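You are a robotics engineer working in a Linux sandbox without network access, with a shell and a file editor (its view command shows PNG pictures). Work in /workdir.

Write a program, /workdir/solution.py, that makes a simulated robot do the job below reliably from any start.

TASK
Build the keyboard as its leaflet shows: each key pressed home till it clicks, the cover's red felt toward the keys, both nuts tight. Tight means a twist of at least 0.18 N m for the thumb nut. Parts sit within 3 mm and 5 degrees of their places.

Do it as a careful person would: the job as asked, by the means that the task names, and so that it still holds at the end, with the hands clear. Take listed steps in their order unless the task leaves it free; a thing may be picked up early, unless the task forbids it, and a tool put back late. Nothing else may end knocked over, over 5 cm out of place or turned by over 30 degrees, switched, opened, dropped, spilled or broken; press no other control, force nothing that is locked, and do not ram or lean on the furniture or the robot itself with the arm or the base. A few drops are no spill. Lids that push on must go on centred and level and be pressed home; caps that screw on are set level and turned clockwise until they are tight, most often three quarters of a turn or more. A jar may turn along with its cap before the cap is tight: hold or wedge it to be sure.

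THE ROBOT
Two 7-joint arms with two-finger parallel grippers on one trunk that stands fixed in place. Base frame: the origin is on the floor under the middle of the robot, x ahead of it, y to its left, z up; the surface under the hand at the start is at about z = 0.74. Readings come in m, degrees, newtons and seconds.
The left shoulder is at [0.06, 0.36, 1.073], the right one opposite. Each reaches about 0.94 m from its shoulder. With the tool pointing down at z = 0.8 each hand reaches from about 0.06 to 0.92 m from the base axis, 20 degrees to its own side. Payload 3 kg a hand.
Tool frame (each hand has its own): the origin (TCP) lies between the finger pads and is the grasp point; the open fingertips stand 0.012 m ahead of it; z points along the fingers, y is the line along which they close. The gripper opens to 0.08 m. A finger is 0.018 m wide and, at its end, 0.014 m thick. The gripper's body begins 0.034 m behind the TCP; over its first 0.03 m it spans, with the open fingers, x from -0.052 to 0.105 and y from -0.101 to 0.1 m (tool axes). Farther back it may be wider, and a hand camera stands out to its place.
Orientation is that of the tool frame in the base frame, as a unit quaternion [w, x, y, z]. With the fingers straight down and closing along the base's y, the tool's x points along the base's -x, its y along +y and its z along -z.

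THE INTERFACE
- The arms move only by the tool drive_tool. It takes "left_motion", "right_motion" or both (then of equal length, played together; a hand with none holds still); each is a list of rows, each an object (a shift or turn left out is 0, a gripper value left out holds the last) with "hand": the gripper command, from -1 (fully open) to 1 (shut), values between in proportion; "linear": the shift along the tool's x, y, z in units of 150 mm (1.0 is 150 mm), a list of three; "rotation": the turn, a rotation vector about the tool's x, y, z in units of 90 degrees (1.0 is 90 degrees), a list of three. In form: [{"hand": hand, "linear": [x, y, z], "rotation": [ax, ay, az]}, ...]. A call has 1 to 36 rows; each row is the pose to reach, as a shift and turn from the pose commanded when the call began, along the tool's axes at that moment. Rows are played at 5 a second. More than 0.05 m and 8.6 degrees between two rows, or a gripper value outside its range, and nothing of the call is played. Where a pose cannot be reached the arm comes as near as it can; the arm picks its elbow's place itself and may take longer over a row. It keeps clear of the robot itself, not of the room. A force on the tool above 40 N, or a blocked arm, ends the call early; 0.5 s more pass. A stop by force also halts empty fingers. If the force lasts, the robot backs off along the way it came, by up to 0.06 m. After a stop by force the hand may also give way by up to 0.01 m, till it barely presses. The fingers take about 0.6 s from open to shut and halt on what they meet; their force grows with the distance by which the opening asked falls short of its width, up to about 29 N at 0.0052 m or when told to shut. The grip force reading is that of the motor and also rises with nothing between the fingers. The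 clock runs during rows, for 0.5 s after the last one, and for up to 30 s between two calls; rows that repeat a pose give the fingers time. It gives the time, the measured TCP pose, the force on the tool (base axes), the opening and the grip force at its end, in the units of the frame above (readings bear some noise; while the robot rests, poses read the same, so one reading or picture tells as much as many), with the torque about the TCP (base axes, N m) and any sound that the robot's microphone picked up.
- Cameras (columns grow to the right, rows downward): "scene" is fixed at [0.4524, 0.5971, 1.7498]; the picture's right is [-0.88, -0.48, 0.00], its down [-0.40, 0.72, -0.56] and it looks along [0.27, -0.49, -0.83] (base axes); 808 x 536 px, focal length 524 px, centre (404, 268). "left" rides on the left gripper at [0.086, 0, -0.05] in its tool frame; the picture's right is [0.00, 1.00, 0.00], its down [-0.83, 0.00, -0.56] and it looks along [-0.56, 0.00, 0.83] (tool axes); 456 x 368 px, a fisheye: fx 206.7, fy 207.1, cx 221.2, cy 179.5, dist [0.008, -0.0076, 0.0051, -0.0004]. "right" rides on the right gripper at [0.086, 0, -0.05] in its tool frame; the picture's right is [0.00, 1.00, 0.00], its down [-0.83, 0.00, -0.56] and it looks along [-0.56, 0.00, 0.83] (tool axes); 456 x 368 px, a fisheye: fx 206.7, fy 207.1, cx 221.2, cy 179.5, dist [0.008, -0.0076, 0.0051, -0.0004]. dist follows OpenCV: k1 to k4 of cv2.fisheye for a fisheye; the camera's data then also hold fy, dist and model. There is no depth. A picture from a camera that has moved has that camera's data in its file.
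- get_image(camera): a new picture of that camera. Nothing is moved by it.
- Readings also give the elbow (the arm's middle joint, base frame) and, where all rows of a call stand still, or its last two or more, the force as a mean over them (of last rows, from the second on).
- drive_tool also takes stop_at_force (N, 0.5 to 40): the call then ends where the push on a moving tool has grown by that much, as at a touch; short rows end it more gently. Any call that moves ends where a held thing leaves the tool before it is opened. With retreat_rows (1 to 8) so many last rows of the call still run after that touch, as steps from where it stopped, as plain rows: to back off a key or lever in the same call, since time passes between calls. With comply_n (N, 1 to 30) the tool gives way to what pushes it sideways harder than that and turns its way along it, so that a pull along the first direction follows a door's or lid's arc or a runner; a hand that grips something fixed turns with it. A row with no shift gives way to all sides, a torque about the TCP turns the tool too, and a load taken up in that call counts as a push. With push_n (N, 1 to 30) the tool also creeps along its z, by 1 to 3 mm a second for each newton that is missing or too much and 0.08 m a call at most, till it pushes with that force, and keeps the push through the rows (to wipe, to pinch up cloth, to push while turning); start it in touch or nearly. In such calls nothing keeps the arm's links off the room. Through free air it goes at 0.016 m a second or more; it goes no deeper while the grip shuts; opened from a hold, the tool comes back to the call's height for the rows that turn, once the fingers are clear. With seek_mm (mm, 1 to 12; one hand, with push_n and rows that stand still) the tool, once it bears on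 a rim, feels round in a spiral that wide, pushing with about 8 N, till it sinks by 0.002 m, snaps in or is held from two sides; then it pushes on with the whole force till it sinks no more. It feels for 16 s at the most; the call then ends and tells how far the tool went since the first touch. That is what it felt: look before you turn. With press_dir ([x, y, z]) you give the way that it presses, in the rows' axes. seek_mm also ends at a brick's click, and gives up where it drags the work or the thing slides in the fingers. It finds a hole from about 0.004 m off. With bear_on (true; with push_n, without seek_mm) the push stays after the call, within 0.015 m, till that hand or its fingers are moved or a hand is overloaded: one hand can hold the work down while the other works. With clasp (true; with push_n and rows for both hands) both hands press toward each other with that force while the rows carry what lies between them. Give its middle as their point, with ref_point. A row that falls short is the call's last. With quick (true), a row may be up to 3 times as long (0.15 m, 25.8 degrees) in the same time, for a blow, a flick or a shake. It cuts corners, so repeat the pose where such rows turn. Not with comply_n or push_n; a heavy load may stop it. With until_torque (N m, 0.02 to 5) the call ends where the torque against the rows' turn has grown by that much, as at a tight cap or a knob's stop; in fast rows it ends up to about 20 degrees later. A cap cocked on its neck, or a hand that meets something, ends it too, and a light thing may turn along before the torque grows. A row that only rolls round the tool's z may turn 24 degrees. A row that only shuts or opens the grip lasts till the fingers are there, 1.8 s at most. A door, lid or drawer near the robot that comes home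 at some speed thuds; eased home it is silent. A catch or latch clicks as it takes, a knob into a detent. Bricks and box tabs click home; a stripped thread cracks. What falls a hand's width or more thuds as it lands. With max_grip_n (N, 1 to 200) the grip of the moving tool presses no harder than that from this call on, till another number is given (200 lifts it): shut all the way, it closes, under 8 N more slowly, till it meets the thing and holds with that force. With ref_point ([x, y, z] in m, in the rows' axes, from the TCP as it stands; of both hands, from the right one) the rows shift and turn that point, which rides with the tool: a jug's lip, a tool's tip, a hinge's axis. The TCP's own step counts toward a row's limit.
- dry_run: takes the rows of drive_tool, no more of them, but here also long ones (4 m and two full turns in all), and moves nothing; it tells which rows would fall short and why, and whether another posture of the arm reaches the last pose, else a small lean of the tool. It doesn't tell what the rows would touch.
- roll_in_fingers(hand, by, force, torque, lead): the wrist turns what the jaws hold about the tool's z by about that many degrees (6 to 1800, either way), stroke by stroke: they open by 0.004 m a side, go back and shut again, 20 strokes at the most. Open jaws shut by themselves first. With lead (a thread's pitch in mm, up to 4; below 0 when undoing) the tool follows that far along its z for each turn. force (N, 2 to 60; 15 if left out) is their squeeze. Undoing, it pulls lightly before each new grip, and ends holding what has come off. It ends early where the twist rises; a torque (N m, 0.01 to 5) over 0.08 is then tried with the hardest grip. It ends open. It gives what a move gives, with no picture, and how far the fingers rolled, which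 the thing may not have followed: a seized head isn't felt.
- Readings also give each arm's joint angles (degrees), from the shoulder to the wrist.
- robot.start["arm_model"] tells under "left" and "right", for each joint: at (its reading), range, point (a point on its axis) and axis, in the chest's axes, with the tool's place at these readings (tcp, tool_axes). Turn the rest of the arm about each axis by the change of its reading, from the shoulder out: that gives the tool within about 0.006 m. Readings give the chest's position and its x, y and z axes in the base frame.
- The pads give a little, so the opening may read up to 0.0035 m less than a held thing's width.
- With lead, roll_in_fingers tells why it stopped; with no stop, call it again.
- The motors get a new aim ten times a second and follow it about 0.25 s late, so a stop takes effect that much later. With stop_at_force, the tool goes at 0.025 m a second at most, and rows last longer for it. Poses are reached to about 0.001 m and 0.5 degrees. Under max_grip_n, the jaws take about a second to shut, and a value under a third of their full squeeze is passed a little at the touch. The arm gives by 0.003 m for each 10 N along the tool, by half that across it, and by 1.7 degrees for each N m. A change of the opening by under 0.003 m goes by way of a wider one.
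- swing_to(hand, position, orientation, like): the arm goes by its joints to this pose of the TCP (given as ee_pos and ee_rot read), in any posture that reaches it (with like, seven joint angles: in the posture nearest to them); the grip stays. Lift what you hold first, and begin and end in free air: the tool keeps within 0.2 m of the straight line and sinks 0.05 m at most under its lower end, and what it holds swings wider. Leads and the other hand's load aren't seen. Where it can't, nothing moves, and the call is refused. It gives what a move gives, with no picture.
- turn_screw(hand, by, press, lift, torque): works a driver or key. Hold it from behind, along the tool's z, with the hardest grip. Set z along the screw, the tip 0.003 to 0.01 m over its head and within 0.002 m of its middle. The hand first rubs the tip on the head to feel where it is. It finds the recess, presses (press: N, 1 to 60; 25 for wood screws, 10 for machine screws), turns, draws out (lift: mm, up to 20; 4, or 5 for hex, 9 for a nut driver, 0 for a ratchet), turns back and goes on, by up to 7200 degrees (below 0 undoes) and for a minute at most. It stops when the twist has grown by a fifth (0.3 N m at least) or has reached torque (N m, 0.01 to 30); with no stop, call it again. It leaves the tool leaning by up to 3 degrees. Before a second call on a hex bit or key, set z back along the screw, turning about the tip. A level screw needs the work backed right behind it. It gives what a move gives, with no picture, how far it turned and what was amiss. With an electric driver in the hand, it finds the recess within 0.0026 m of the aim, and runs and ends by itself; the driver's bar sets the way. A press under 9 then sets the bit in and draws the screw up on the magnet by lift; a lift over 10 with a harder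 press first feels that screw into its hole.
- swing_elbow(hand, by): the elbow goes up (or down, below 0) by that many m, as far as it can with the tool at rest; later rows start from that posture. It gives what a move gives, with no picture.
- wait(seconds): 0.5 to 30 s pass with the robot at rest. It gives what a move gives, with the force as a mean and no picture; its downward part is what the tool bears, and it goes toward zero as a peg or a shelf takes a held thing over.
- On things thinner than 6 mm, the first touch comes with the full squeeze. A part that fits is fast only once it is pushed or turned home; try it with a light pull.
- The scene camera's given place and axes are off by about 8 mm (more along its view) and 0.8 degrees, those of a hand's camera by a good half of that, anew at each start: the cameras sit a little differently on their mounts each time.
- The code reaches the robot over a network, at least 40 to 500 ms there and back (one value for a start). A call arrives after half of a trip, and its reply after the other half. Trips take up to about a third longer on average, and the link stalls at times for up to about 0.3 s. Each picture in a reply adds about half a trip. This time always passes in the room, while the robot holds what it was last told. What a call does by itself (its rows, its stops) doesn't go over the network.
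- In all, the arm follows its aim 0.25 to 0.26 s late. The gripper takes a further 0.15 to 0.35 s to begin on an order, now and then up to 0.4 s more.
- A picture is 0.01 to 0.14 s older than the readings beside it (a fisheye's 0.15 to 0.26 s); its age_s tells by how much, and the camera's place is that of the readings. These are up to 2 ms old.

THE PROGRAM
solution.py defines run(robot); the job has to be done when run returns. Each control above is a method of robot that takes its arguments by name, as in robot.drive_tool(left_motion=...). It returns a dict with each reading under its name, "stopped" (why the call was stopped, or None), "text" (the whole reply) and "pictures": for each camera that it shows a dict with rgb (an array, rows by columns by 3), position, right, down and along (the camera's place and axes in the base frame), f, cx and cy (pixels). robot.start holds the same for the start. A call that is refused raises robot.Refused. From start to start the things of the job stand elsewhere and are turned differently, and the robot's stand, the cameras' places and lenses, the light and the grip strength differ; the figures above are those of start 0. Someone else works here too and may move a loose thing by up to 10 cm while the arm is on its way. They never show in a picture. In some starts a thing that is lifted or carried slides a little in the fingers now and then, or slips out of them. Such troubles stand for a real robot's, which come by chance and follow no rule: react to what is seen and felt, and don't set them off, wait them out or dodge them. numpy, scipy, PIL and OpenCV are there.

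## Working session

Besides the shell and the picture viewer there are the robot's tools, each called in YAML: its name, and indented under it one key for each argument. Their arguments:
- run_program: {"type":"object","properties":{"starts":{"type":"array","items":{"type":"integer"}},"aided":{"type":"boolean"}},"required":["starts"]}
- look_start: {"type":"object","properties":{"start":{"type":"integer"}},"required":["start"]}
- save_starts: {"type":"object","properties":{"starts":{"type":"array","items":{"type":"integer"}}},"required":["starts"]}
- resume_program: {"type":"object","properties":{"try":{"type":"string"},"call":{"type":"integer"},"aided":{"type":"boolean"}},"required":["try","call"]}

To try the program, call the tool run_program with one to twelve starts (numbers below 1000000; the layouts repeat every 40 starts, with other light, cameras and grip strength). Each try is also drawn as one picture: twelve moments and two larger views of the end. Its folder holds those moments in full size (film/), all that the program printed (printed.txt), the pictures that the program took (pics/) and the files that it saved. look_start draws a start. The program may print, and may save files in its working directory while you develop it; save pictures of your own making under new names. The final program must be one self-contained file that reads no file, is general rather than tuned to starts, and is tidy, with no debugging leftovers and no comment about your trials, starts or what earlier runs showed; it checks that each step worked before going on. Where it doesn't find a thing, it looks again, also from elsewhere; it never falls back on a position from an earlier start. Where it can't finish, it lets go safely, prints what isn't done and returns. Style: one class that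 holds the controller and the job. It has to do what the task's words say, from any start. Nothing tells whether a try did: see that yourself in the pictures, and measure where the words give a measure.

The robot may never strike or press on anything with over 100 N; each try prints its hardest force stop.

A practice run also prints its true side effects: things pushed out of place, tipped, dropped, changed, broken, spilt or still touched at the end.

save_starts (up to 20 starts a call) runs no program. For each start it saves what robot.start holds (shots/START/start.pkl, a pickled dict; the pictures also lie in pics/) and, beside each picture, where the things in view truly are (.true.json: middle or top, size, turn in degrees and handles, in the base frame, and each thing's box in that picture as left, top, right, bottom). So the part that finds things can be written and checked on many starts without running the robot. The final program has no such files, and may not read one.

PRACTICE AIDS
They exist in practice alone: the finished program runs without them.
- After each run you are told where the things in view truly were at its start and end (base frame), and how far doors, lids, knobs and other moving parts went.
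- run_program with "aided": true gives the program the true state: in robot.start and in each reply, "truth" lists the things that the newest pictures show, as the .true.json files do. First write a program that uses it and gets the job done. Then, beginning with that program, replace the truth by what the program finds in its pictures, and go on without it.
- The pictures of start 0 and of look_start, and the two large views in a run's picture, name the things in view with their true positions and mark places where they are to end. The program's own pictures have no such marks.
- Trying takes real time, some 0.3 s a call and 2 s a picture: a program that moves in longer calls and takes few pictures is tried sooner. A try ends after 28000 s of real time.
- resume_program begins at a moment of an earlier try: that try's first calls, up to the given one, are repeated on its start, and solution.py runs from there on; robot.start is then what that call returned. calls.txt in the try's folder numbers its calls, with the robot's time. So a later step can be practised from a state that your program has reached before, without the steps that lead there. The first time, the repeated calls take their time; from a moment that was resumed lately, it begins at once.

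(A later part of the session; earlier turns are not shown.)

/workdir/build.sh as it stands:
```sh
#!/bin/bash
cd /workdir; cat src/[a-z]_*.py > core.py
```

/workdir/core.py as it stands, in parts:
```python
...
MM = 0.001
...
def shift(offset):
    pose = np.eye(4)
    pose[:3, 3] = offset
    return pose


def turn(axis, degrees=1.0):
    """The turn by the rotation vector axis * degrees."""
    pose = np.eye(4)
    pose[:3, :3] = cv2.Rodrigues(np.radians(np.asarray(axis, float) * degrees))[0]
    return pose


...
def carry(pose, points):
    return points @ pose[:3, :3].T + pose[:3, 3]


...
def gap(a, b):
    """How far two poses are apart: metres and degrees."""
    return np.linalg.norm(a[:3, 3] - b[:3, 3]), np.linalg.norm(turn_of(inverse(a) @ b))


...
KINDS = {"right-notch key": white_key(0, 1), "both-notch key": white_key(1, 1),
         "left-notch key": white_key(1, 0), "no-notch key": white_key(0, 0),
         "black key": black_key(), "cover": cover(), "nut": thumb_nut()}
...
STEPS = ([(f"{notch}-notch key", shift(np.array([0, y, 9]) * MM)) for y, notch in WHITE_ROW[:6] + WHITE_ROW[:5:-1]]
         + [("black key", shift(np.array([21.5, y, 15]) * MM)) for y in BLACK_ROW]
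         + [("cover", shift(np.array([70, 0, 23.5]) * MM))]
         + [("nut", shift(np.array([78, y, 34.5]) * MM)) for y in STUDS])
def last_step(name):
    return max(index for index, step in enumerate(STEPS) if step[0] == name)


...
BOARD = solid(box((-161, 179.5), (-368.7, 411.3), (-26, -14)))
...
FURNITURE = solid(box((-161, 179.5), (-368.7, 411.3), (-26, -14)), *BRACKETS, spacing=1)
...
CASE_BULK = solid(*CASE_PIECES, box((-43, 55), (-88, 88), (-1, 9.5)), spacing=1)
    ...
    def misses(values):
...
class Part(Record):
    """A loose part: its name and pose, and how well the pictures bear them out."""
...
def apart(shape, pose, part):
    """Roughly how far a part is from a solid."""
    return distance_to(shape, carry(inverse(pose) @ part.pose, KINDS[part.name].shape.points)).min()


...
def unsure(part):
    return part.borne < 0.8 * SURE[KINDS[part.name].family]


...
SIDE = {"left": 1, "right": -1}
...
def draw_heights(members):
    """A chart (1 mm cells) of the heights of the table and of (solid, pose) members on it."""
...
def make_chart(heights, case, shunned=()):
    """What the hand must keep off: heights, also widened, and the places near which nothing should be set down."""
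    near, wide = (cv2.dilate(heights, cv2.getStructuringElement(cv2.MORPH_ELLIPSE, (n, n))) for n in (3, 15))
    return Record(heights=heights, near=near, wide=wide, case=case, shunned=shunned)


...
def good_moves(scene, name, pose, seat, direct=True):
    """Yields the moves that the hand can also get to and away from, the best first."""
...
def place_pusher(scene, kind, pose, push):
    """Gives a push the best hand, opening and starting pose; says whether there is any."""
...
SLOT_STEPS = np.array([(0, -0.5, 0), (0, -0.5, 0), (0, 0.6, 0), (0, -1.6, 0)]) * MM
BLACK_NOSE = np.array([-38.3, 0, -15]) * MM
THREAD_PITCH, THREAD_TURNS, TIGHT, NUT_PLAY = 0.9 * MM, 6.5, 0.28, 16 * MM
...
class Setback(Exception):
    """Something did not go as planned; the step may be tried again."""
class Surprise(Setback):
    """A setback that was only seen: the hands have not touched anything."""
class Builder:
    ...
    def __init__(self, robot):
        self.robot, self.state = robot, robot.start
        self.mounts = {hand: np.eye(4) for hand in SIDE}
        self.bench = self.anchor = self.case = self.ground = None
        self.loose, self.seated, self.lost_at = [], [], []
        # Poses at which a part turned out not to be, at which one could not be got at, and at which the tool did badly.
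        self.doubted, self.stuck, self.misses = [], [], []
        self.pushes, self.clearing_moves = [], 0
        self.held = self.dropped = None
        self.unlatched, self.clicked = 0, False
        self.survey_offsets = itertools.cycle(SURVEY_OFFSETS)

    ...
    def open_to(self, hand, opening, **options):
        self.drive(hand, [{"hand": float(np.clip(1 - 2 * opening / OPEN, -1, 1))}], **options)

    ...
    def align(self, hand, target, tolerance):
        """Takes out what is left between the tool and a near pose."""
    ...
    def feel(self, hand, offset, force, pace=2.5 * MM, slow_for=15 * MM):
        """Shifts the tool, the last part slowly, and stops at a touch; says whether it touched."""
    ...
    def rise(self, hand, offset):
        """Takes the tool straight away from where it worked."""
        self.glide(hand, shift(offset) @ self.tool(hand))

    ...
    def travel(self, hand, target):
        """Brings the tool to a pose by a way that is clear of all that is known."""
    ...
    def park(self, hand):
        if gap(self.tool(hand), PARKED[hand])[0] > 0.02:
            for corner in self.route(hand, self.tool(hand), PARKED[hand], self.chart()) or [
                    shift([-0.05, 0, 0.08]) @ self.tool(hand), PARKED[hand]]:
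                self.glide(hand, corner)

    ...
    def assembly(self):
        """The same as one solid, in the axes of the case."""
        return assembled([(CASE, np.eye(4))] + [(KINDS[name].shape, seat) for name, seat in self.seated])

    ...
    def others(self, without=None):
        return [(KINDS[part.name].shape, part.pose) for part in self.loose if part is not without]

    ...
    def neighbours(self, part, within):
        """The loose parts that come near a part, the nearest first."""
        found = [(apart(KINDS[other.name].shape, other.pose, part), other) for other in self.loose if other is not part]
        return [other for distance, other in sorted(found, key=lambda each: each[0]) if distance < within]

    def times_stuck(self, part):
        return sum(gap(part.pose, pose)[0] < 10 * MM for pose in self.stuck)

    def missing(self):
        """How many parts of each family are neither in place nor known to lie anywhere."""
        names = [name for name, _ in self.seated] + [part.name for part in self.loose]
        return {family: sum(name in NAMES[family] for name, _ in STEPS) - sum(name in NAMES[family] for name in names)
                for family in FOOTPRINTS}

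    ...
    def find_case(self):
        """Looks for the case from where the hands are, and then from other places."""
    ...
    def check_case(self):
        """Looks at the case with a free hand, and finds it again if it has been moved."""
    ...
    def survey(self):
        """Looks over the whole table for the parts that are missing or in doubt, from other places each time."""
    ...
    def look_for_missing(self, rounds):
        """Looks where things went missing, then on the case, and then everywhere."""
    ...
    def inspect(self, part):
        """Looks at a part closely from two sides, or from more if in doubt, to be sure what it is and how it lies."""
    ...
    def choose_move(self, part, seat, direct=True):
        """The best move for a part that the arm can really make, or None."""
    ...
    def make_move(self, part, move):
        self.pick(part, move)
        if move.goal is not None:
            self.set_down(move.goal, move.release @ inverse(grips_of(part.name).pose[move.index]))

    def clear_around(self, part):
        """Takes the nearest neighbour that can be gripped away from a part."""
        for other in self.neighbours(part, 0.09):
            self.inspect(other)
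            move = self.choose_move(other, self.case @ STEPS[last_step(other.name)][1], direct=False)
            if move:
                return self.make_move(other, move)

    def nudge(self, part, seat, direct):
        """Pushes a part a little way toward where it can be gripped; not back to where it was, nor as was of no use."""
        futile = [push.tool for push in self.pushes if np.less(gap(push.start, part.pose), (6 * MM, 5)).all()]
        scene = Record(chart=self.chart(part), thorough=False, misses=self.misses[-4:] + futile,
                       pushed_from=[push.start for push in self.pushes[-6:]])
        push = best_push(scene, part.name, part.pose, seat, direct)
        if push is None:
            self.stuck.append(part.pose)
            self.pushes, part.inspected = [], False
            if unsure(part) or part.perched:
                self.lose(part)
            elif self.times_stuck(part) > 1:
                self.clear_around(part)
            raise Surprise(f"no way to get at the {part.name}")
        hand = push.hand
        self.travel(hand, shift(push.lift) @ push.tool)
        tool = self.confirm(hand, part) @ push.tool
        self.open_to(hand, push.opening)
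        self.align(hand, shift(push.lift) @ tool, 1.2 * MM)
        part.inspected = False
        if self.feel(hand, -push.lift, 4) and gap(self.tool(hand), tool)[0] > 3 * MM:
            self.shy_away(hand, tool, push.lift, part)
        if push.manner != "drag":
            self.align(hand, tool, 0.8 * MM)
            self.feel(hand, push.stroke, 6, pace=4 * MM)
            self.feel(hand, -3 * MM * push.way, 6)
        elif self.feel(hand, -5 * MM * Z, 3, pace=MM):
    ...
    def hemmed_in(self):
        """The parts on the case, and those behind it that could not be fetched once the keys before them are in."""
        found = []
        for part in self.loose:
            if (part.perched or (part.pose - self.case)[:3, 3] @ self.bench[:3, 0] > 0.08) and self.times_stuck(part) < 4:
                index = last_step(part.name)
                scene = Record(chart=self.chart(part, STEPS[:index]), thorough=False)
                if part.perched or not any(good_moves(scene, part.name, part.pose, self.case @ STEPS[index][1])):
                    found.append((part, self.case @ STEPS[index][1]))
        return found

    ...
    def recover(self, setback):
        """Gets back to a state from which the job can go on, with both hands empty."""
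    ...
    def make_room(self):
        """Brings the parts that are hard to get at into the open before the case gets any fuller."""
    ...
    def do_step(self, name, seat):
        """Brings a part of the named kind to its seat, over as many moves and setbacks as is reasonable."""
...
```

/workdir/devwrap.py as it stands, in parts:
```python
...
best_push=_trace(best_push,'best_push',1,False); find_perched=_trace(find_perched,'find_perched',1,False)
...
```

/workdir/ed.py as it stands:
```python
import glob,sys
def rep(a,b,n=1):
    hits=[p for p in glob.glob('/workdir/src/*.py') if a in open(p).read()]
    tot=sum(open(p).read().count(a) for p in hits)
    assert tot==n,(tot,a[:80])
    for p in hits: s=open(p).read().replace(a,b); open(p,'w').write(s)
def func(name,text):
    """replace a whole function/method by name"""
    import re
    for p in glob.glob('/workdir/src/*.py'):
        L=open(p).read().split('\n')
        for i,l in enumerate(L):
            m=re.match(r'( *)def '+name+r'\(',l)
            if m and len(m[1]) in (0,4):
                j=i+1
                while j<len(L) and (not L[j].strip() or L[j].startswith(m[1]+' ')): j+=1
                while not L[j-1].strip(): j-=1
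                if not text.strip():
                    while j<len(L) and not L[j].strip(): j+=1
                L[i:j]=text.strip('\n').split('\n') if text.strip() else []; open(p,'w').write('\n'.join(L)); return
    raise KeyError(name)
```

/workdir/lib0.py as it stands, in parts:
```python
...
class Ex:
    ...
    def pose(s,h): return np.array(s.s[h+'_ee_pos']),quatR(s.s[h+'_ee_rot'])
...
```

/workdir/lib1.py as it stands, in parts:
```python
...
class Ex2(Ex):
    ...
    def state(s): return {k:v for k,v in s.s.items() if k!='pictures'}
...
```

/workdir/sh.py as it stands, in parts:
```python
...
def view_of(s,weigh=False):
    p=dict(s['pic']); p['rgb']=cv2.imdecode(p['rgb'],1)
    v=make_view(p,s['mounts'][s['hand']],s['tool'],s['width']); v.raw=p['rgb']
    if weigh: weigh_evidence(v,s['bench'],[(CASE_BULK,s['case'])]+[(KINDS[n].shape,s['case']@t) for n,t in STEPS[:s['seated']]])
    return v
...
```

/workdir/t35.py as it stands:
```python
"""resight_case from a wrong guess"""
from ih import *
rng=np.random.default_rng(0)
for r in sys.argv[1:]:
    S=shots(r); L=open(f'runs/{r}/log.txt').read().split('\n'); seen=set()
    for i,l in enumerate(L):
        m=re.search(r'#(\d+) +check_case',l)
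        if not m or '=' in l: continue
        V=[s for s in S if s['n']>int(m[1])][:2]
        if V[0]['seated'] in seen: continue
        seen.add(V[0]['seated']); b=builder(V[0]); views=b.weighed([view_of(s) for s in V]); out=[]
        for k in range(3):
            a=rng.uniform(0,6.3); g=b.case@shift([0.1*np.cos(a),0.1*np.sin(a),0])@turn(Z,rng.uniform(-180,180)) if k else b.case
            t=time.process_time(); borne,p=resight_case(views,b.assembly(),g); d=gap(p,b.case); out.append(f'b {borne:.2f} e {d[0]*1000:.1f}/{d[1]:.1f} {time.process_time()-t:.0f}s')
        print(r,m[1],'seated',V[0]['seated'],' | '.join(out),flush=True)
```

```bash
cd /workdir; export OMP_NUM_THREADS=1 OPENBLAS_NUM_THREADS=1; cat > p_fix3.py <<'EOF'
from ed import *
func("chart",'''
    def chart(self, without=None, steps=None, case=None):
        """The heights of all things but one; it can take other steps as done, or the case as standing elsewhere."""
        steps, case = self.seated if steps is None else steps, self.case if case is None else case
        members = [(FURNITURE, self.bench), (CASE_BULK, case)] + [(KINDS[name].shape, case @ seat) for name, seat in steps]
        shunned = [pose[:3, 3] for pose in self.stuck + self.doubted * any(self.missing().values())]
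        return make_chart(draw_heights(members + self.others(without)), self.bench, shunned)
''')
func("clear_around",'''
    def clear_away(self, parts):
        """Takes the first of some parts that can be gripped to a free spot."""
        for part in parts:
            self.inspect(part)
            move = self.choose_move(part, self.case @ STEPS[last_step(part.name)][1], direct=False)
            if move:
                return self.make_move(part, move)

    def draw_case(self, drawn):
        """Pushes the case a little toward the robot to make room behind it, once nothing lies in its way."""
        self.draws_left -= 1
        self.stuck += [drawn @ shift([-0.06, y, 0]) for y in (-0.07, 0.02, 0.11)]
        in_the_way = [part for part in self.loose if apart(CASE_BULK, drawn, part) < 4 * MM]
        if in_the_way:
            return self.clear_away(in_the_way)
        way, scene = -self.bench[:3, 0], Record(chart=self.chart(case=drawn), misses=self.misses[-4:])
        push = Record(manner="push", facing=way, way=way, contact=carry(self.case, REAR_WALL), length=CASE_DRAW)
        if place_pusher(scene, Record(shape=self.assembly()), self.case, push):
            self.open_to(push.hand, push.opening)
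            self.travel(push.hand, shift(push.lift) @ push.tool)
            self.align(push.hand, shift(push.lift) @ push.tool, 1.2 * MM)
            self.misses.append(push.tool)
            if not self.feel(push.hand, -push.lift, 4):
                if not self.feel(push.hand, push.stroke, 15, pace=4 * MM):
                    self.case = self.anchor = drawn
                self.feel(push.hand, -3 * MM * way, 6)
            self.rise(push.hand, push.lift)
            self.check_case()
''')
rep('''        push = best_push(scene, part.name, part.pose, seat, direct)
        if push is None:
''','''        push, drawn = best_push(scene, part.name, part.pose, seat, direct), shift(-CASE_DRAW * self.bench[:3, 0]) @ self.case
        if self.draws_left and self.is_behind_case(part) and gap(self.case, self.bench)[0] < 6 * MM and not unsure(part):
            roomier = Record(chart=self.chart(part, case=drawn), thorough=False)
            if any(good_moves(roomier, part.name, part.pose, seat, False)) or (self.times_stuck(part) and push is None):
                return self.draw_case(drawn)
        if push is None:
''')
rep("                self.clear_around(part)","                self.clear_away(self.neighbours(part, 0.09))")
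rep('''            raise Surprise(f"no way to get at the {part.name}")
        hand = push.hand
''','''            raise Surprise(f"no way to get at the {part.name}")
        self.make_push(part, push)

    def make_push(self, part, push):
        hand = push.hand
''')
rep('''    def times_stuck(self, part):''','''    def is_behind_case(self, part, within=0.12):
        return (part.pose - self.case)[:3, 3] @ self.bench[:3, 0] > 0.08 and apart(CASE_BULK, self.case, part) < within

    def times_stuck(self, part):''')
rep("(part.perched or (part.pose - self.case)[:3, 3] @ self.bench[:3, 0] > 0.08)","(part.perched or self.is_behind_case(part, within=np.inf))")
rep("self.pushes, self.clearing_moves = [], 0","self.pushes, self.clearing_moves, self.draws_left = [], 0, 5")
rep("BLACK_NOSE = ","REAR_WALL, CASE_DRAW = np.array([94, 22, 17.8]) * MM, 40 * MM\nBLACK_NOSE = ")
EOF
python3 p_fix3.py; ./build.sh; cat devwrap.py | head -70; python3 - <<'EOF'
s=open('t35.py').read()
a=s.index("    for i,l in enumerate(L):"); b=s.index("        if V[0]['seated'] in seen")
s=s[:a]+"""    for i in range(8,len(S)-1):
        V=S[i:i+2]
        if not all(s['case'] is not None and abs(np.linalg.norm(view_of(s).pose[:3,3]-carry(s['case'],20*MM*Y))-0.21)<0.012 and abs((view_of(s).pose[:3,3]-s['case'][:3,3])[0]+0.105)<0.03 for s in V): continue
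        m=[0,V[0]['n']]
"""+s[b:]
open('t35.py','w').write(s)
EOF
(timeout 250 python3 t35.py 022_start{10,21,25} > o1.txt 2>&1 &) ; timeout 250 python3 t35.py 022_start{27,30,31,39}; cat o1.txt
```

```text
# ---- dev wrapper
import pickle as _pk, time as _t, traceback as _tb, os as _os
np.set_printoptions(precision=1,suppress=True,linewidth=200)
_log=open('log.txt','w'); _shots=open('shots.pkl','wb'); _B=[None]; _stack=[]; _n=[0]; _truth=[None]; _last=[None]
def _pv(T): return np.round(np.r_[T[:3,3]*1000,turn_of(T)],1)
def _tv(h,T): return f"{np.round(T[:3,3]*1000,1)} yaw {upright_yaw(T):.0f} lean {angle(T[:3,2],-Z):.0f}"
def _w(s):
    b=_B[0]; _log.write(f"{b.state['time_s'] if b else 0:7.1f} #{_n[0]} {' '*len(_stack)}{s}\n"); _log.flush()
_FAM={'white piano key':'white','black piano key':'black','hinge cover':'cover','thumb nut':'nut'}
def _match(name,pose):
    c=[t for t in _truth[0] or [] if _FAM.get(t['name'])==KINDS[name].family]
    if not c: return ''
    t=min(c,key=lambda t:np.linalg.norm(t['centre']-pose[:3,3]))
    return f" | d {np.round((pose[:3,3]-t['centre'])*1000,1)} yaw {wrap(heading(pose[:3,0])-t['yaw']-90):.0f} tilt {angle(pose[:3,2],Z):.0f}/{t['tilt']}"
def _s(x):
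    if isinstance(x,np.ndarray): return str(_pv(x)) if x.shape==(4,4) else str(np.round(x*1000,1)) if x.size<7 else 'arr'
    if isinstance(x,Record):
        if hasattr(x,'rivals'): return f"<{x.name} {_pv(x.pose)} {'PERCHED ' if x.perched else ''}sc {getattr(x,'score',0):.2f} b {getattr(x,'borne',0):.2f} in {x.inside:.2f} ar {getattr(x,'around',0):.2f} ld {getattr(x,'lead',0):.2f} riv {' '.join(k[:2]+'%.2f'%g.score for k,g in x.rivals.items() if k!=x.name)}{_match(x.name,x.pose)}>"
        if hasattr(x,'twist'): return f"<move {x.hand} {_tv(x.hand,x.tool)} op {x.opening*1000:.0f} tw {x.twist} n {x.carries} cost {x.cost:.1f} -> {_tv(x.hand,x.release)}>"
        if hasattr(x,'stroke'): return f"<{x.manner} {x.hand} {_tv(x.hand,x.tool)} op {x.opening*1000:.0f} way {heading(x.way):.0f} len {x.length}>"
        return 'rec'
    if isinstance(x,(list,tuple)): return '['+', '.join(_s(y) for y in x[:16])+']'
    if isinstance(x,float): return '%.4f'%x
    return str(x)[:60]
class _Proxy:
    def __init__(s,r): s._r=r; s.start=r.start; s.Refused=r.Refused
    def __getattr__(s,k):
        def f(**a):
            _n[0]+=1; r=getattr(s._r,k)(**a)
            if k=='get_image':
                _truth[0]=r.get('truth'); b=_B[0]; h=a['camera']; p=dict(r['pictures'][h]); p['rgb']=cv2.imencode('.png',p['rgb'])[1]
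                strip=lambda q:Record(**{k:v for k,v in vars(q).items() if k not in('views','rivals')})
                _pk.dump(dict(n=_n[0],hand=h,tool=b.tool(h),width=b.width(h),pic=p,truth=_truth[0],stack=list(_stack),mounts=b.mounts,case=b.case,bench=b.bench,held=b.held,seated=len(b.seated),dropped=b.dropped,loose=[strip(q) for q in b.loose]),_shots); _shots.flush(); _w('picture')
            elif k=='dry_run':
                t=[v for q,v in r.items() if 'short' in q]
                if t: _w('dry: '+t[0][:170])
            else:
                h='left' if 'left_motion' in a else 'right' if 'right_motion' in a else a.get('hand'); b=_B[0]; b.state=r
                if k=='wait':
                    d=max(np.linalg.norm(np.array(r[q+'_ee_pos'])-_last[0][q+'_ee_pos']) for q in SIDE); _last[0]=r
                    if d>.0005 or r.get('heard'): _w(f". wait {d*1000:.1f} {'HEARD '+str(r['heard']) if r.get('heard') else ''}")
                    return r
                _last[0]=r
                _w(f". {h[0]} {len(a.get(h+'_motion',[]))} {[k for k in a if 'motion' not in k]} {_tv(h,b.tool(h))} F {r[h+'_wrist_force']} M {r[h+'_moment'][2]} w {r[h+'_width']*1000:.1f} j5 {r[h+'_joint angles'][4]:.0f} {'HEARD '+str(r['heard']) if r.get('heard') else ''} {'STOP '+r['stopped'][:110] if r['stopped'] else ''}")
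            return r
        return f
def _trace(f,name,skip=0,args=True,after=None):
    def g(*a,**k):
        if args: _w(f"{name} {' '.join(_s(x) for x in a[skip:])}")
        _stack.append(name); t=_t.process_time()
        try: r=f(*a,**k)
        except Setback as e:
            _stack.pop()
            if not getattr(e,'seen',0): e.seen=1; _w(f'SETBACK in {name}: {e}')
            raise
        _stack.pop(); dt=_t.process_time()-t
        if r is not None and _s(r)!='rec' or after: _w(f"{name} = {_s(r)} {after(*a) if after else ''} {'cpu %.0f'%dt if dt>2 else ''}")
        return r
    return g
for _k in 'survey search_case look_for_missing pick set_down put_aside nudge lower_in press screw_down make_room do_step recover'.split(): setattr(Builder,_k,_trace(getattr(Builder,_k),_k,1))
for _k in 'choose_move hemmed_in confirm turning_range'.split(): setattr(Builder,_k,_trace(getattr(Builder,_k),_k,1,False))
Builder.inspect=_trace(Builder.inspect,'inspect',1,True,lambda b,p:_s(p))
Builder.find_case=_trace(Builder.find_case,'find_case',1,True,lambda b:f"{_pv(b.case)} {[_pv(m) for m in b.mounts.values()]}")
Builder.sight_seat=_trace(Builder.sight_seat,'sight_seat',1,False,lambda b,v:str(_pv(inverse(b.bench)@b.case)))
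_fh=fit_held
def fit_held(view,name,held,*a):
    r=_fh(view,name,held,*a); _w(f"fit_held {'SLID' if r[1] else ''} {support([view],KINDS[name].shape,view.tool@r[0])[0]:.2f} {_pv(inverse(held)@r[0])}{_match(name,view.tool@r[0])}"); return r
_se=search
022_start27 355 seated 4 b 0.74 e 0.7/0.1 0s | b 0.74 e 0.7/0.2 12s | b 0.74 e 0.8/0.2 12s
022_start27 494 seated 6 b 0.74 e 0.9/0.0 1s | b 0.74 e 0.9/0.1 12s | b 0.74 e 0.9/0.1 13s
022_start30 150 seated 0 b 0.64 e 0.4/0.3 0s | b 0.64 e 0.4/0.3 10s | b 0.64 e 0.4/0.3 9s
022_start30 399 seated 4 b 0.71 e 0.6/0.1 0s | b 0.71 e 0.6/0.1 12s | b 0.71 e 0.6/0.1 9s
022_start30 599 seated 6 b 0.64 e 0.4/0.1 1s | b 0.64 e 0.4/0.1 14s | b 0.64 e 0.3/0.1 13s
022_start30 897 seated 12 b 0.65 e 0.4/0.1 1s | b 0.65 e 0.4/0.1 14s | b 0.65 e 0.4/0.1 12s
022_start31 246 seated 2 b 0.75 e 0.5/0.1 0s | b 0.75 e 0.5/0.1 11s | b 0.75 e 0.5/0.1 9s
022_start31 395 seated 4 b 0.70 e 1.2/0.1 0s | b 0.70 e 1.2/0.1 11s | b 0.70 e 1.2/0.2 11s
022_start31 473 seated 5 b 0.70 e 1.3/0.1 0s | b 0.70 e 1.4/0.2 11s | b 0.70 e 1.4/0.2 12s
022_start10 135 seated 0 b 0.68 e 0.3/0.1 0s | b 0.68 e 0.3/0.1 10s | b 0.68 e 0.3/0.0 10s
022_start10 1181 seated 15 b 0.68 e 8.6/1.3 16s | b 0.68 e 8.6/1.3 17s | b 0.68 e 8.6/1.3 17s
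022_start25 524 seated 6 b 0.71 e 0.2/0.0 0s | b 0.71 e 0.2/0.1 9s | b 0.71 e 0.2/0.1 10s
022_start25 597 seated 7 b 0.73 e 1.4/0.2 1s | b 0.73 e 1.4/0.3 14s | b 0.73 e 1.4/0.3 12s
```

```bash
cd /workdir; sed -n 70,100p devwrap.py; cat mk.sh; grep "find_case =" runs/022_start37/log.txt; ./lq 022_start37 1040 1070 | cut -c1-190; grep -n "#106[0-9] " runs/022_start37/log.txt | cut -c1-200; grep -n "^ *106[3-8]" runs/022_start37/calls.txt | cut -c1-120; grep "do_step nut" runs/022_start37/log.txt
```

```text
_se=search
def search(*a):
    r=_se(*a)
    for p in r: _w('found '+_s(p))
    return r
best_push=_trace(best_push,'best_push',1,False); find_perched=_trace(find_perched,'find_perched',1,False)
def run(robot):
    b=Builder(_Proxy(robot)); _last[0]=robot.start; _B[0]=b
    try: DEV(b) if 'DEV' in globals() else b.build()
    except Exception: _w('CRASH '+_tb.format_exc()); print(_tb.format_exc()[-600:])
    import resource; _w(f'END rss {resource.getrusage(0).ru_maxrss//1024} cpu {_t.process_time():.0f} seated {len(b.seated)}')
#!/bin/bash
cd /workdir; ./build.sh; cat core.py devwrap.py $1 > solution.py; python3 -m pyflakes core.py 2>/dev/null; python3 -c "import ast;ast.parse(open('solution.py').read())"
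   45.2 #30 find_case = None [660.3  77.7 766.    0.    0.   -0.1] [array([ 0.9,  2.2, -0.1, -0.2,  0.2, -0.6]), array([ 1. , -4.3,  3. , -0.1, -0.4,  0.4])] cpu 15
#1041 inspect <nut [428.4 -149.6 746.5 0 0 90] sc 1.01 b 0.68 in 0.94 ar 0.07 ld 0.54 | d [-0.6 -0.6 0.5] yaw -43 tilt 0/0>
#1042 choose_move = <move right [429 -149.8 757] yaw 162 lean 8 op 41 tw 0 n 1 cost 0.6 -> [735.7 6.3 811.1] yaw 75 lean 8> 
#1066 SETBACK in screw_down: the nut is not on its stud
1167: 1904.1 #1060   . r 1 ['max_grip_n'] [736.9   7.6 810.7] yaw 30 lean 8 F [0.2, -0.2, 0.1] M 0.04 w 23.7 j5 -8  
1168: 1905.9 #1061   . r 6 ['quick', 'until_torque'] [736.9  10.6 810.5] yaw -40 lean 8 F [0.4, 0.1, -1.2] M 0.01 w 23.7 j5 1  
1169: 1907.0 #1062   . r 1 [] [736.9  10.6 810.5] yaw -40 lean 8 F [-0.2, 0.0, 0.5] M 0.0 w 32.7 j5 1  
1170: 1909.6 #1063   . r 10 ['quick'] [739.7   7.4 810.2] yaw 140 lean 8 F [-0.7, 0.1, 1.2] M 0.03 w 32.7 j5 -22  
1171: 1912.2 #1064   . r 1 ['max_grip_n'] [739.8   7.4 810.1] yaw 140 lean 8 F [0.3, 0.3, -0.4] M -0.06 w 0.0 j5 -22  
1172: 1913.4 #1065   . r 1 [] [739.8   7.4 810.1] yaw 140 lean 8 F [0.8, -0.6, -0.1] M -0.03 w 33.1 j5 -22  
1173: 1915.0 #1066   . r 5 ['quick'] [739.    7.  841.7] yaw 140 lean 8 F [-0.2, -0.2, 0.6] M 0.0 w 33.1 j5 -21  
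1174: 1915.0 #1066  SETBACK in screw_down: the nut is not on its stud
1175: 1915.0 #1066  recover the nut is not on its stud
1176: 1919.7 #1067   . r 17 ['quick'] [ 381.1 -479.1  996.2] yaw -0 lean 0 F [0.2, 0.1, -0.2] M -0.01 w 33.1 j5 8  
1177: 1923.2 #1069   . l 14 ['quick'] [656.7 101.5 907.7] yaw -30 lean 0 F [-0.5, 0.1, -0.2] M 0.01 w 79.8 j5 8  
1063:1063 1909.6 s drive_tool
1064:1064 1912.2 s drive_tool
1065:1065 1913.4 s drive_tool
1066:1066 1915.0 s drive_tool
1067:1067 1919.7 s drive_tool
1068:1068 1919.8 s dry_run
 1620.6 #895 do_step nut [78.  70.5 34.5  0.   0.   0. ]
 1837.7 #1023 do_step nut [ 78.  -70.5  34.5   0.    0.    0. ]
```

```bash
cd /workdir; sed -i "s/for _k in 'survey search_case/for _k in 'draw_case clear_away survey search_case/" devwrap.py; sed -i "s/^_fh=fit_held/Builder.check_case=_trace(Builder.check_case,'check_case',1,False,lambda b:str(_pv(inverse(b.bench)@b.case)))\n_fh=fit_held/" devwrap.py
cat > d1.py <<'EOF'
def DEV(b):
    if b.state['time_s']>100:
        P=lambda v:shift(np.array(v[:3])*MM)@turn(np.array(v[3:]))
        b.case=b.bench=b.anchor=P([660.3,77.7,766,0,0,-0.1]); b.ground=draw_heights([(BOARD,b.bench)])
        b.mounts={'left':P([0.9,2.2,-0.1,-0.2,0.2,-0.6]),'right':P([1,-4.3,3,-0.1,-0.4,0.4])}
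        b.seated=list(STEPS[:15]); b.dropped='nut'; b.loose=[Part(name='nut',pose=b.case@STEPS[15][1],perched=True,handled=True)]
        b.recover(Setback('the nut is not on its stud')); b.make_room(); b.do_step(*STEPS[15])
    else:
        b.find_case(); b.look_for_missing(rounds=3)
        if any(map(unsure,b.loose)): b.survey()
        b.make_room()
    for h in SIDE: b.park(h)
EOF
./mk.sh d1.py
```

```text
(no output)
```

run_program:
  starts: [27,39]
  aided: true

```text
start 27: the program ran to its end; ended at 440 s after 245 calls; force stops 0; side effects: none; picture: runs/023_start27/film.png
truly, at the start (base frame, m): hinge cover middle [0.372, -0.311, 0.745], turned 74.0 degrees; white piano key middle [0.75, 0.239, 0.761], turned -92.0 degrees; white piano key middle [0.687, 0.189, 0.761], turned 95.0 degrees; white piano key middle [0.504, 0.364, 0.75], turned 18.0 degrees; white piano key middle [0.506, 0.005, 0.761], turned -57.0 degrees; white piano key middle [0.714, 0.355, 0.758], turned -126.0 degrees; white piano key middle [0.504, 0.116, 0.761], turned 72.0 degrees; white piano key middle [0.75, 0.127, 0.761], turned -93.0 degrees; white piano key middle [0.595, 0.264, 0.761], turned 105.0 degrees; black piano key middle [0.564, -0.155, 0.767], turned 10.0 degrees; black piano key middle [0.662, -0.478, 0.755], turned 127.0 degrees; black piano key middle [0.833, -0.035, 0.767], turned -23.0 degrees; black piano key middle [0.764, -0.463, 0.755], turned 114.0 degrees; black piano key middle [0.773, -0.408, 0.767], turned 111.0 degrees; thumb nut middle [0.536, -0.304, 0.758], turned 166.0 degrees; thumb nut middle [0.784, -0.248, 0.758], turned -52.0 degrees
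truly, at the end (base frame, m): hinge cover middle [0.372, -0.311, 0.745], turned 74.0 degrees; white piano key middle [0.75, 0.239, 0.761], turned -92.0 degrees; white piano key middle [0.687, 0.189, 0.761], turned 95.0 degrees; white piano key middle [0.504, 0.364, 0.75], turned 18.0 degrees; white piano key middle [0.421, 0.049, 0.749], turned 60.0 degrees; white piano key middle [0.714, 0.355, 0.758], turned -126.0 degrees; white piano key middle [0.504, 0.116, 0.761], turned 72.0 degrees; white piano key middle [0.75, 0.127, 0.761], turned -93.0 degrees; white piano key middle [0.595, 0.264, 0.761], turned 105.0 degrees; black piano key middle [0.621, -0.233, 0.767], turned -121.0 degrees; black piano key middle [0.662, -0.478, 0.755], turned 127.0 degrees; black piano key middle [0.798, -0.018, 0.758], turned 146.0 degrees; black piano key middle [0.764, -0.463, 0.755], turned 114.0 degrees; black piano key middle [0.773, -0.408, 0.767], turned 111.0 degrees; thumb nut middle [0.536, -0.304, 0.758], turned 166.0 degrees; thumb nut middle [0.784, -0.248, 0.758], turned -52.0 degrees

start 39: the program ran to its end; ended at 1448 s after 811 calls; force stops 0; side effects: none; picture: runs/023_start39/film.png
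truly, at the start (base frame, m): hinge cover middle [0.818, -0.219, 0.757], turned 156.0 degrees; white piano key middle [0.615, 0.409, 0.749], turned 92.0 degrees; white piano key middle [0.549, 0.148, 0.761], turned 153.0 degrees; white piano key middle [0.793, 0.449, 0.755], turned 1.0 degrees; white piano key middle [0.59, -0.105, 0.761], turned -27.0 degrees; white piano key middle [0.806, 0.26, 0.761], turned 71.0 degrees; white piano key middle [0.852, 0.077, 0.761], turned 4.0 degrees; white piano key middle [0.8, 0.177, 0.761], turned -93.0 degrees; white piano key middle [0.67, 0.205, 0.761], turned -172.0 degrees; black piano key middle [0.84, -0.452, 0.755], turned -82.0 degrees; black piano key middle [0.868, -0.041, 0.767], turned 26.0 degrees; black piano key middle [0.601, -0.368, 0.767], turned 57.0 degrees; black piano key middle [0.823, -0.372, 0.767], turned -33.0 degrees; black piano key middle [0.706, -0.438, 0.755], turned 99.0 degrees; thumb nut middle [0.672, -0.34, 0.758], turned -152.0 degrees; thumb nut middle [0.749, -0.333, 0.758], turned -90.0 degrees
truly, at the end (base frame, m): hinge cover middle [0.818, -0.219, 0.757], turned 156.0 degrees; white piano key middle [0.615, 0.409, 0.749], turned 92.0 degrees; white piano key middle [0.549, 0.148, 0.761], turned 153.0 degrees; white piano key middle [0.708, 0.467, 0.749], turned 22.0 degrees; white piano key middle [0.61, -0.22, 0.761], turned -120.0 degrees; white piano key middle [0.806, 0.26, 0.761], turned 71.0 degrees; white piano key middle [0.836, -0.117, 0.762], turned 90.0 degrees; white piano key middle [0.8, 0.177, 0.761], turned -93.0 degrees; white piano key middle [0.67, 0.205, 0.761], turned -172.0 degrees; black piano key middle [0.84, -0.452, 0.755], turned -82.0 degrees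; black piano key middle [0.87, -0.046, 0.767], turned 28.0 degrees; black piano key middle [0.601, -0.368, 0.767], turned 57.0 degrees; black piano key middle [0.823, -0.372, 0.767], turned -33.0 degrees; black piano key middle [0.706, -0.438, 0.755], turned 99.0 degrees; thumb nut middle [0.672, -0.34, 0.758], turned -152.0 degrees; thumb nut middle [0.749, -0.333, 0.758], turned -90.0 degrees
Setback: the left-notch key has been moved
Setback: no way to get at the right-notch key
Setback: no way to get at the black key
Setback: no way to get at the black key
Setback: no way to get at the black key
Setback: no way to get at the black key
```

```bash
cd /workdir; ./lq 023_start27 88 300 'draw_case|check_case|best_push|choose_move|inspect =|SETBACK|clear_away' | cut -c1-200; grep -A16 "draw_case" runs/023_start27/log.txt | tail -17 | cut -c1-170; echo; ./lq 023_start39 88 900 'draw_case|check_case|best_push|choose_move|inspect|SETBACK|clear_away' | cut -c1-190 | sed 's/ sc .* | / | /' | head -90
```

```text
#88 inspect <cover [371.4 -310.7 745.1 0.1 -0.1 164.3] sc 1.06 b 0.62 in 0.96 ar 0.01 ld 0.24 | d [-0.6 0.3 0.1] yaw 0 tilt 0/0> 
#96 inspect <black key [832.2 -34.6 767 0 0 66.1] sc 0.71 b 0.52 in 0.85 ar 0.21 ld 0.08 | d [-0.8 0.4 0] yaw -1 tilt 0/0>
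#96 best_push = <tip right [834.6 -89.8 791.7] yaw 169 lean 43 op 80 way 156 len 0.025> 
#105 inspect <right-notch key [505.5 5.4 761.4 -1.2 -0.4 33.4] sc 1.12 b 0.85 in 0.90 ar 0.00 ld 0.05 | d [-0.5 0.4 0.4] yaw 0 tilt 1/0> 
#107 choose_move = <move right [500.3 6 768.7] yaw 33 lean 1 op 32 tw 0 n 2 cost 1.1 -> [421.1 43.2 756.4] yaw 150 lean 0> 
#134 inspect <black key [832.1 -34.3 767 0 0 66.4] sc 0.64 b 0.44 in 0.86 ar 0.21 ld 0.04 | d [-0.9 0.7 0] yaw -1 tilt 0/0>
#134 best_push = <tip right [834.9 -89.4 791.7] yaw 169 lean 43 op 80 way 156 len 0.025> 
#157 inspect <black key [812.1 -25.9 757.9 -78.5 -52.5 52.5] sc 0.64 b 0.48 in 0.73 ar 0.20 ld 0.07 | d [-1.9 1.1 -0.1] yaw -176 tilt 90/90>
#157 best_push = <push right [813.4 -113.5 773.8] yaw -9 lean 24 op 80 way 158 len 0.018000000000000002> 
#166 inspect <black key [563.1 -155 767 0.1 0 99.6] sc 0.83 b 0.62 in 0.92 ar 0.21 ld 0.10 | d [-0.9 0 0] yaw -0 tilt 0/0> 
#167 choose_move = <move right [563.7 -159 766.4] yaw 100 lean 0 op 27 tw 0 n 2 cost 0.7 -> [616.1 -229.8 766.4] yaw -30 lean 0> 
#195 inspect <black key [812.2 -26.1 757.9 -78.4 -52.6 52.6] sc 0.65 b 0.49 in 0.73 ar 0.20 ld 0.06 | d [-1.8 0.9 -0.1] yaw -179 tilt 90/90>
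#195 best_push = <drag right [800.3 -73.9 780.2] yaw -22 lean 16 op 80 way -112 len 0.03>
#203 inspect <black key [812.2 -26.1 757.9 -78.4 -52.5 52.5] sc 0.67 b 0.51 in 0.73 ar 0.20 ld 0.08 | d [-1.8 0.9 -0.1] yaw -179 tilt 90/90>
#203 best_push = <drag right [800.3 -73.9 780.2] yaw -22 lean 16 op 80 way -112 len 0.03>
#211 inspect <black key [812.2 -26 757.9 -78.4 -52.6 52.5] sc 0.67 b 0.51 in 0.73 ar 0.20 ld 0.07 | d [-1.8 1 -0.1] yaw -179 tilt 90/90>
#211 best_push = <drag right [800.3 -73.8 780.2] yaw -22 lean 16 op 80 way -112 len 0.03>
#219 inspect <black key [812.1 -26.1 757.9 -78.4 -52.6 52.6] sc 0.62 b 0.46 in 0.73 ar 0.19 ld 0.08 | d [-1.9 0.9 -0.1] yaw -179 tilt 90/90>
#219 best_push = <push right [813.5 -113.7 773.8] yaw -9 lean 24 op 80 way 158 len 0.018000000000000002> 
#244 inspect <black key [796.8 -17.5 757.9 -81.7 -44.7 44.7] sc 0.63 b 0.50 in 0.69 ar 0.28 ld 0.03 | d [-1.2 0.5 -0.1] yaw -179 tilt 90/90>
  362.3 #211   draw_case [619.4 -71.8 766.1   0.    0.    0.1]
  362.3 #211  inspect <black key [812.2 -26.  757.9 -78.4 -52.6  52.5] sc 0.67 b 0.51 in 0.73 ar 0.20 ld 0.07 riv  | d [-1.8  1.  -0.1] yaw -179 tilt 90/90>
  376.1 #213   . r 5 ['quick'] [773.2 -14.4 831.3] yaw 165 lean 12 F [1.1, -0.2, -0.3] M 0.02 w 80.2 j5 -52  
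  377.3 #215   picture
  379.7 #217   . r 5 ['quick'] [722.8  -2.  817.8] yaw 165 lean 23 F [-0.8, 0.1, 0.4] M 0.04 w 80.2 j5 -66  
  381.0 #219   picture
  381.0 #219   found <black key [812.1 -26.1 757.9 -78.5 -52.5  52.5] sc 0.62 b 0.46 in 0.73 ar 0.19 ld 0.07 riv  | d [-1.9  0.9 -0.1] yaw -179 tilt 90/90>
  381.0 #219  inspect = None <black key [812.1 -26.1 757.9 -78.4 -52.6  52.6] sc 0.62 b 0.46 in 0.73 ar 0.19 ld 0.08 riv  | d [-1.9  0.9 -0.1] yaw -179 tilt 90/90> cpu 6
  381.0 #219  hemmed_in = [[<black key [812.1 -26.1 757.9 -78.4 -52.6  52.6] sc 0.62 b 0.46 in 0.73 ar 0.19 ld 0.08 riv  | d [-1.9  0.9 -0.1] yaw -179 tilt 90/90>, [680.9
  381.0 #219  nudge <black key [812.1 -26.1 757.9 -78.4 -52.6  52.6] sc 0.62 b 0.46 in 0.73 ar 0.19 ld 0.08 riv  | d [-1.9  0.9 -0.1] yaw -179 tilt 90/90> [680.9 -95.2 78
  381.0 #219   best_push = <push right [ 813.5 -113.7  773.8] yaw -9 lean 24 op 80 way 158 len 0.018000000000000002>  
  392.0 #220   . r 5 ['quick'] [724.2  -0.7 841.6] yaw 165 lean 24 F [0.6, -0.1, 0.5] M -0.02 w 80.2 j5 -65  
  395.0 #221   . r 11 ['quick'] [764.9 -57.9 840.2] yaw 78 lean 24 F [-0.3, 0.2, -0.6] M 0.01 w 80.2 j5 -56  
  397.9 #222   . r 11 ['quick'] [ 800.4 -113.5  839.6] yaw -9 lean 24 F [0.0, 0.1, 0.7] M 0.03 w 80.2 j5 -42  
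  399.6 #223   . r 5 ['quick'] [ 804.3 -114.4  826.4] yaw -9 lean 24 F [-0.4, 0.2, -0.9] M -0.02 w 80.2 j5 -42  
  400.9 #225    picture
  400.9 #225   confirm = [-0.1 -1.   0.3  0.   0.   0.1]  

#96 inspect <cover [816.7 -217.7 757 0.1 0 -113.9] | d [-1.3 1.3 0] yaw 0 tilt 0/0>
#105 inspect <black key [705.6 -437.6 755.1 -0.1 0 -171.6] | d [-0.4 0.4 0.1] yaw -1 tilt 0/0>
#113 inspect <black key [838.5 -450.3 755.1 0 0 7.5] | d [-1.5 1.7 0.1] yaw -1 tilt 0/0>
#123 inspect <both-notch key [852.4 77.6 761 0 -0.1 94.6] | d [0.4 0.6 0] yaw 1 tilt 0/0> 
#123 best_push = <push left [860.8 159.7 776] yaw 5 lean 24 op 80 way -175 len 0.03> 
#158 inspect <right-notch key [830.2 75.9 761.5 -70.4 -70.8 75.6] | d [0.2 -0.1 -0.5] yaw -89 tilt 90/90>
#158 best_push = <push left [811 192.4 770.5] yaw 18 lean 8 op 80 way -94 len 0.03>
#194 inspect <right-notch key [834.2 46.1 761.5 -68.6 -73.3 77.7] | d [0.2 0.1 -0.5] yaw -89 tilt 90/90>
#194 best_push = <push left [829.1 21.4 781.9] yaw 8 lean 16 op 80 way 98 len 0.14> 
#230 inspect <right-notch key [827.3 99.5 761.1 -70 -72.3 76.8] | d [0.3 0.5 -0.9] yaw -90 tilt 91/90>
#239 inspect <left-notch key [793 449.1 754.1 -4.6 4.4 90.8] | d [0 0.1 -0.9] yaw -0 tilt 6/6> 
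#240 choose_move = <move left [793.4 418.9 774.4] yaw -89 lean 6 op 38 tw 0 n 2 cost 4.7 -> [481.4 58.2 766.2] yaw -0 lean 0> 
#243 SETBACK in confirm: the left-notch key has been moved
#253 inspect <black key [870.5 -46.6 767.1 -0.1 0 117.5] | d [0.5 -0.6 0.1] yaw -1 tilt 0/0>
#253 best_push = <tip right [879.4 -30.1 791.8] yaw -166 lean 43 op 0 way -153 len 0.025>
#263 inspect <right-notch key [590.2 -104.8 760.5 0 0 63.4] | d [0.2 0.2 -0.5] yaw 0 tilt 0/0> 
#264 choose_move = <move right [585.6 -107 767.9] yaw 63 lean 0 op 32 tw 0 n 2 cost 0.8 -> [608.1 -216.7 768.4] yaw -30 lean 0> 
#302 inspect <black key [869.2 -45.2 767 0 0 117] | d [-0.8 0.8 0] yaw -1 tilt 0/0>
#302 best_push = <drag right [849.8 -4.3 798.8] yaw 27 lean 31 op 80 way 117 len 0.03> 
#310 inspect <black key [869.1 -45.4 767 0 0 117] | d [-0.9 0.6 0] yaw -1 tilt 0/0>
#310 SETBACK in nudge: no way to get at the right-notch key
#338 inspect <right-notch key [827.3 99.7 761 -70 -72.3 76.8] | d [0.3 0.7 -1] yaw -90 tilt 91/90>
#338 best_push = <drag left [825.5 47.3 783.2] yaw 173 lean 24 op 80 way -84 len 0.03>
#370 inspect <both-notch key [833.7 70.7 760.9 -75.5 -61.9 67.6] | d [0.7 0.7 -1.1] yaw -90 tilt 90/90>
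#370 best_push = <push left [856.8 103.3 769.9] yaw -7 lean 24 op 0 way 173 len 0.018000000000000002>
#403 inspect <right-notch key [825.5 72.3 761.6 -71.9 -68.8 72.8] | d [0.5 0.3 -0.4] yaw -90 tilt 91/90>
#403 best_push = <tip right [868.3 12.1 791.8] yaw -166 lean 38 op 80 way -153 len 0.045> 
#412 inspect <black key [870.5 -46.6 767 0 0 117.2] | d [0.5 -0.6 0] yaw -1 tilt 0/0>
#412 best_push = <tip right [872.2 5.6 791.9] yaw -166 lean 38 op 80 way -153 len 0.025>
#420 inspect <black key [870.6 -46.5 767.1 0 0 117.1] | d [0.6 -0.5 0.1] yaw -1 tilt 0/0>
#420 best_push = <tip right [872.4 5.7 791.9] yaw -166 lean 38 op 80 way -153 len 0.025> 
#428 inspect <black key [870.9 -46.5 767 0 0 117.2] | d [0.9 -0.5 0] yaw -1 tilt 0/0>
#428 best_push = <push left [813.6 190 767] yaw 14 lean 8 op 80 way -89 len 0.03> 
#451 inspect <right-notch key [828 50.5 762.2 -71.6 -68.6 73.5] | d [0 0.5 0.2] yaw -89 tilt 90/90> 
#451 best_push = <push left [823.4 127.8 768.1] yaw 2 lean 16 op 0 way -88 len 0.09>
#490 inspect <right-notch key [831.3 -4.6 761.3 -72.2 -69.1 73.6] | d [0.3 0.4 -0.7] yaw -90 tilt 91/90>
#490 best_push = <push left [829.1 72.8 771.6] yaw 2 lean 24 op 0 way -88 len 0.03> 
#513 inspect <right-notch key [829.8 -35.1 761.8 -72.1 -68.8 73.9] | d [-2.2 0.9 -0.2] yaw -90 tilt 90/90> 
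#513 SETBACK in nudge: no way to get at the black key
#529 inspect <black key [815.4 -30.2 767 0 0 -89.3] | d [-54.6 15.8 0] yaw 153 tilt 0/0>
#529 best_push = <push right [821 25.2 783.1] yaw -179 lean 24 op 0 way -89 len 0.14> 
#556 inspect <black key [867.8 -46 767.1 0 0.1 118.2] | d [-2.2 0 0.1] yaw 0 tilt 0/0>
#580 inspect <right-notch key [829.9 -35.1 762.2 -72 -68.2 74.6] | d [-2.1 0.9 0.2] yaw -90 tilt 90/90>
#580 SETBACK in nudge: no way to get at the black key
#580 best_push = <push left [823.4 82.2 771.2] yaw 2 lean 16 op 80 way -88 len 0.09> 
#618 inspect <right-notch key [833.3 -89.3 762.7 -72.1 -68.4 74.6] | d [-1.7 0.7 0.7] yaw -90 tilt 90/90>
#618 best_push = <push left [829.1 28 772.2] yaw 2 lean 24 op 80 way -88 len 0.03> 
#658 inspect <right-notch key [834.9 -119.2 762.4 -72 -68.8 74.4] | d [-1.1 0.8 0.4] yaw -90 tilt 90/90>
#658 best_push = <push right [835.6 -197 783.9] yaw 2 lean 16 op 0 way 92 len 0.14> 
#693 inspect <right-notch key [833.8 -63.8 762.3 -72.2 -66.8 73.3] | d [-2.2 1.2 0.3] yaw -90 tilt 89/90>
#709 inspect <black key [868.8 -45.5 767 0 0 117.4] | d [-1.2 0.5 0] yaw -1 tilt 0/0>
#733 inspect <right-notch key [833.7 -63.9 762.7 -72.2 -66.8 73.5] | d [-2.3 1.1 0.7] yaw -90 tilt 89/90>
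#733 SETBACK in nudge: no way to get at the black key
#749 inspect <black key [869.3 -45.2 767 0 0 117.3] | d [-0.7 0.8 0] yaw -1 tilt 0/0>
#773 inspect <right-notch key [833.7 -63.6 762.7 -72.1 -66.5 73.6] | d [-2.3 1.4 0.7] yaw -90 tilt 89/90>
#773 SETBACK in nudge: no way to get at the black key
#773 best_push = <push right [829.2 13.8 768.5] yaw -180 lean 24 op 0 way -90 len 0.055> 
#810 inspect <right-notch key [834.6 -116.2 762.2 -72.9 -67.8 73] | d [-1.4 0.8 0.2] yaw -89 tilt 91/90>
```

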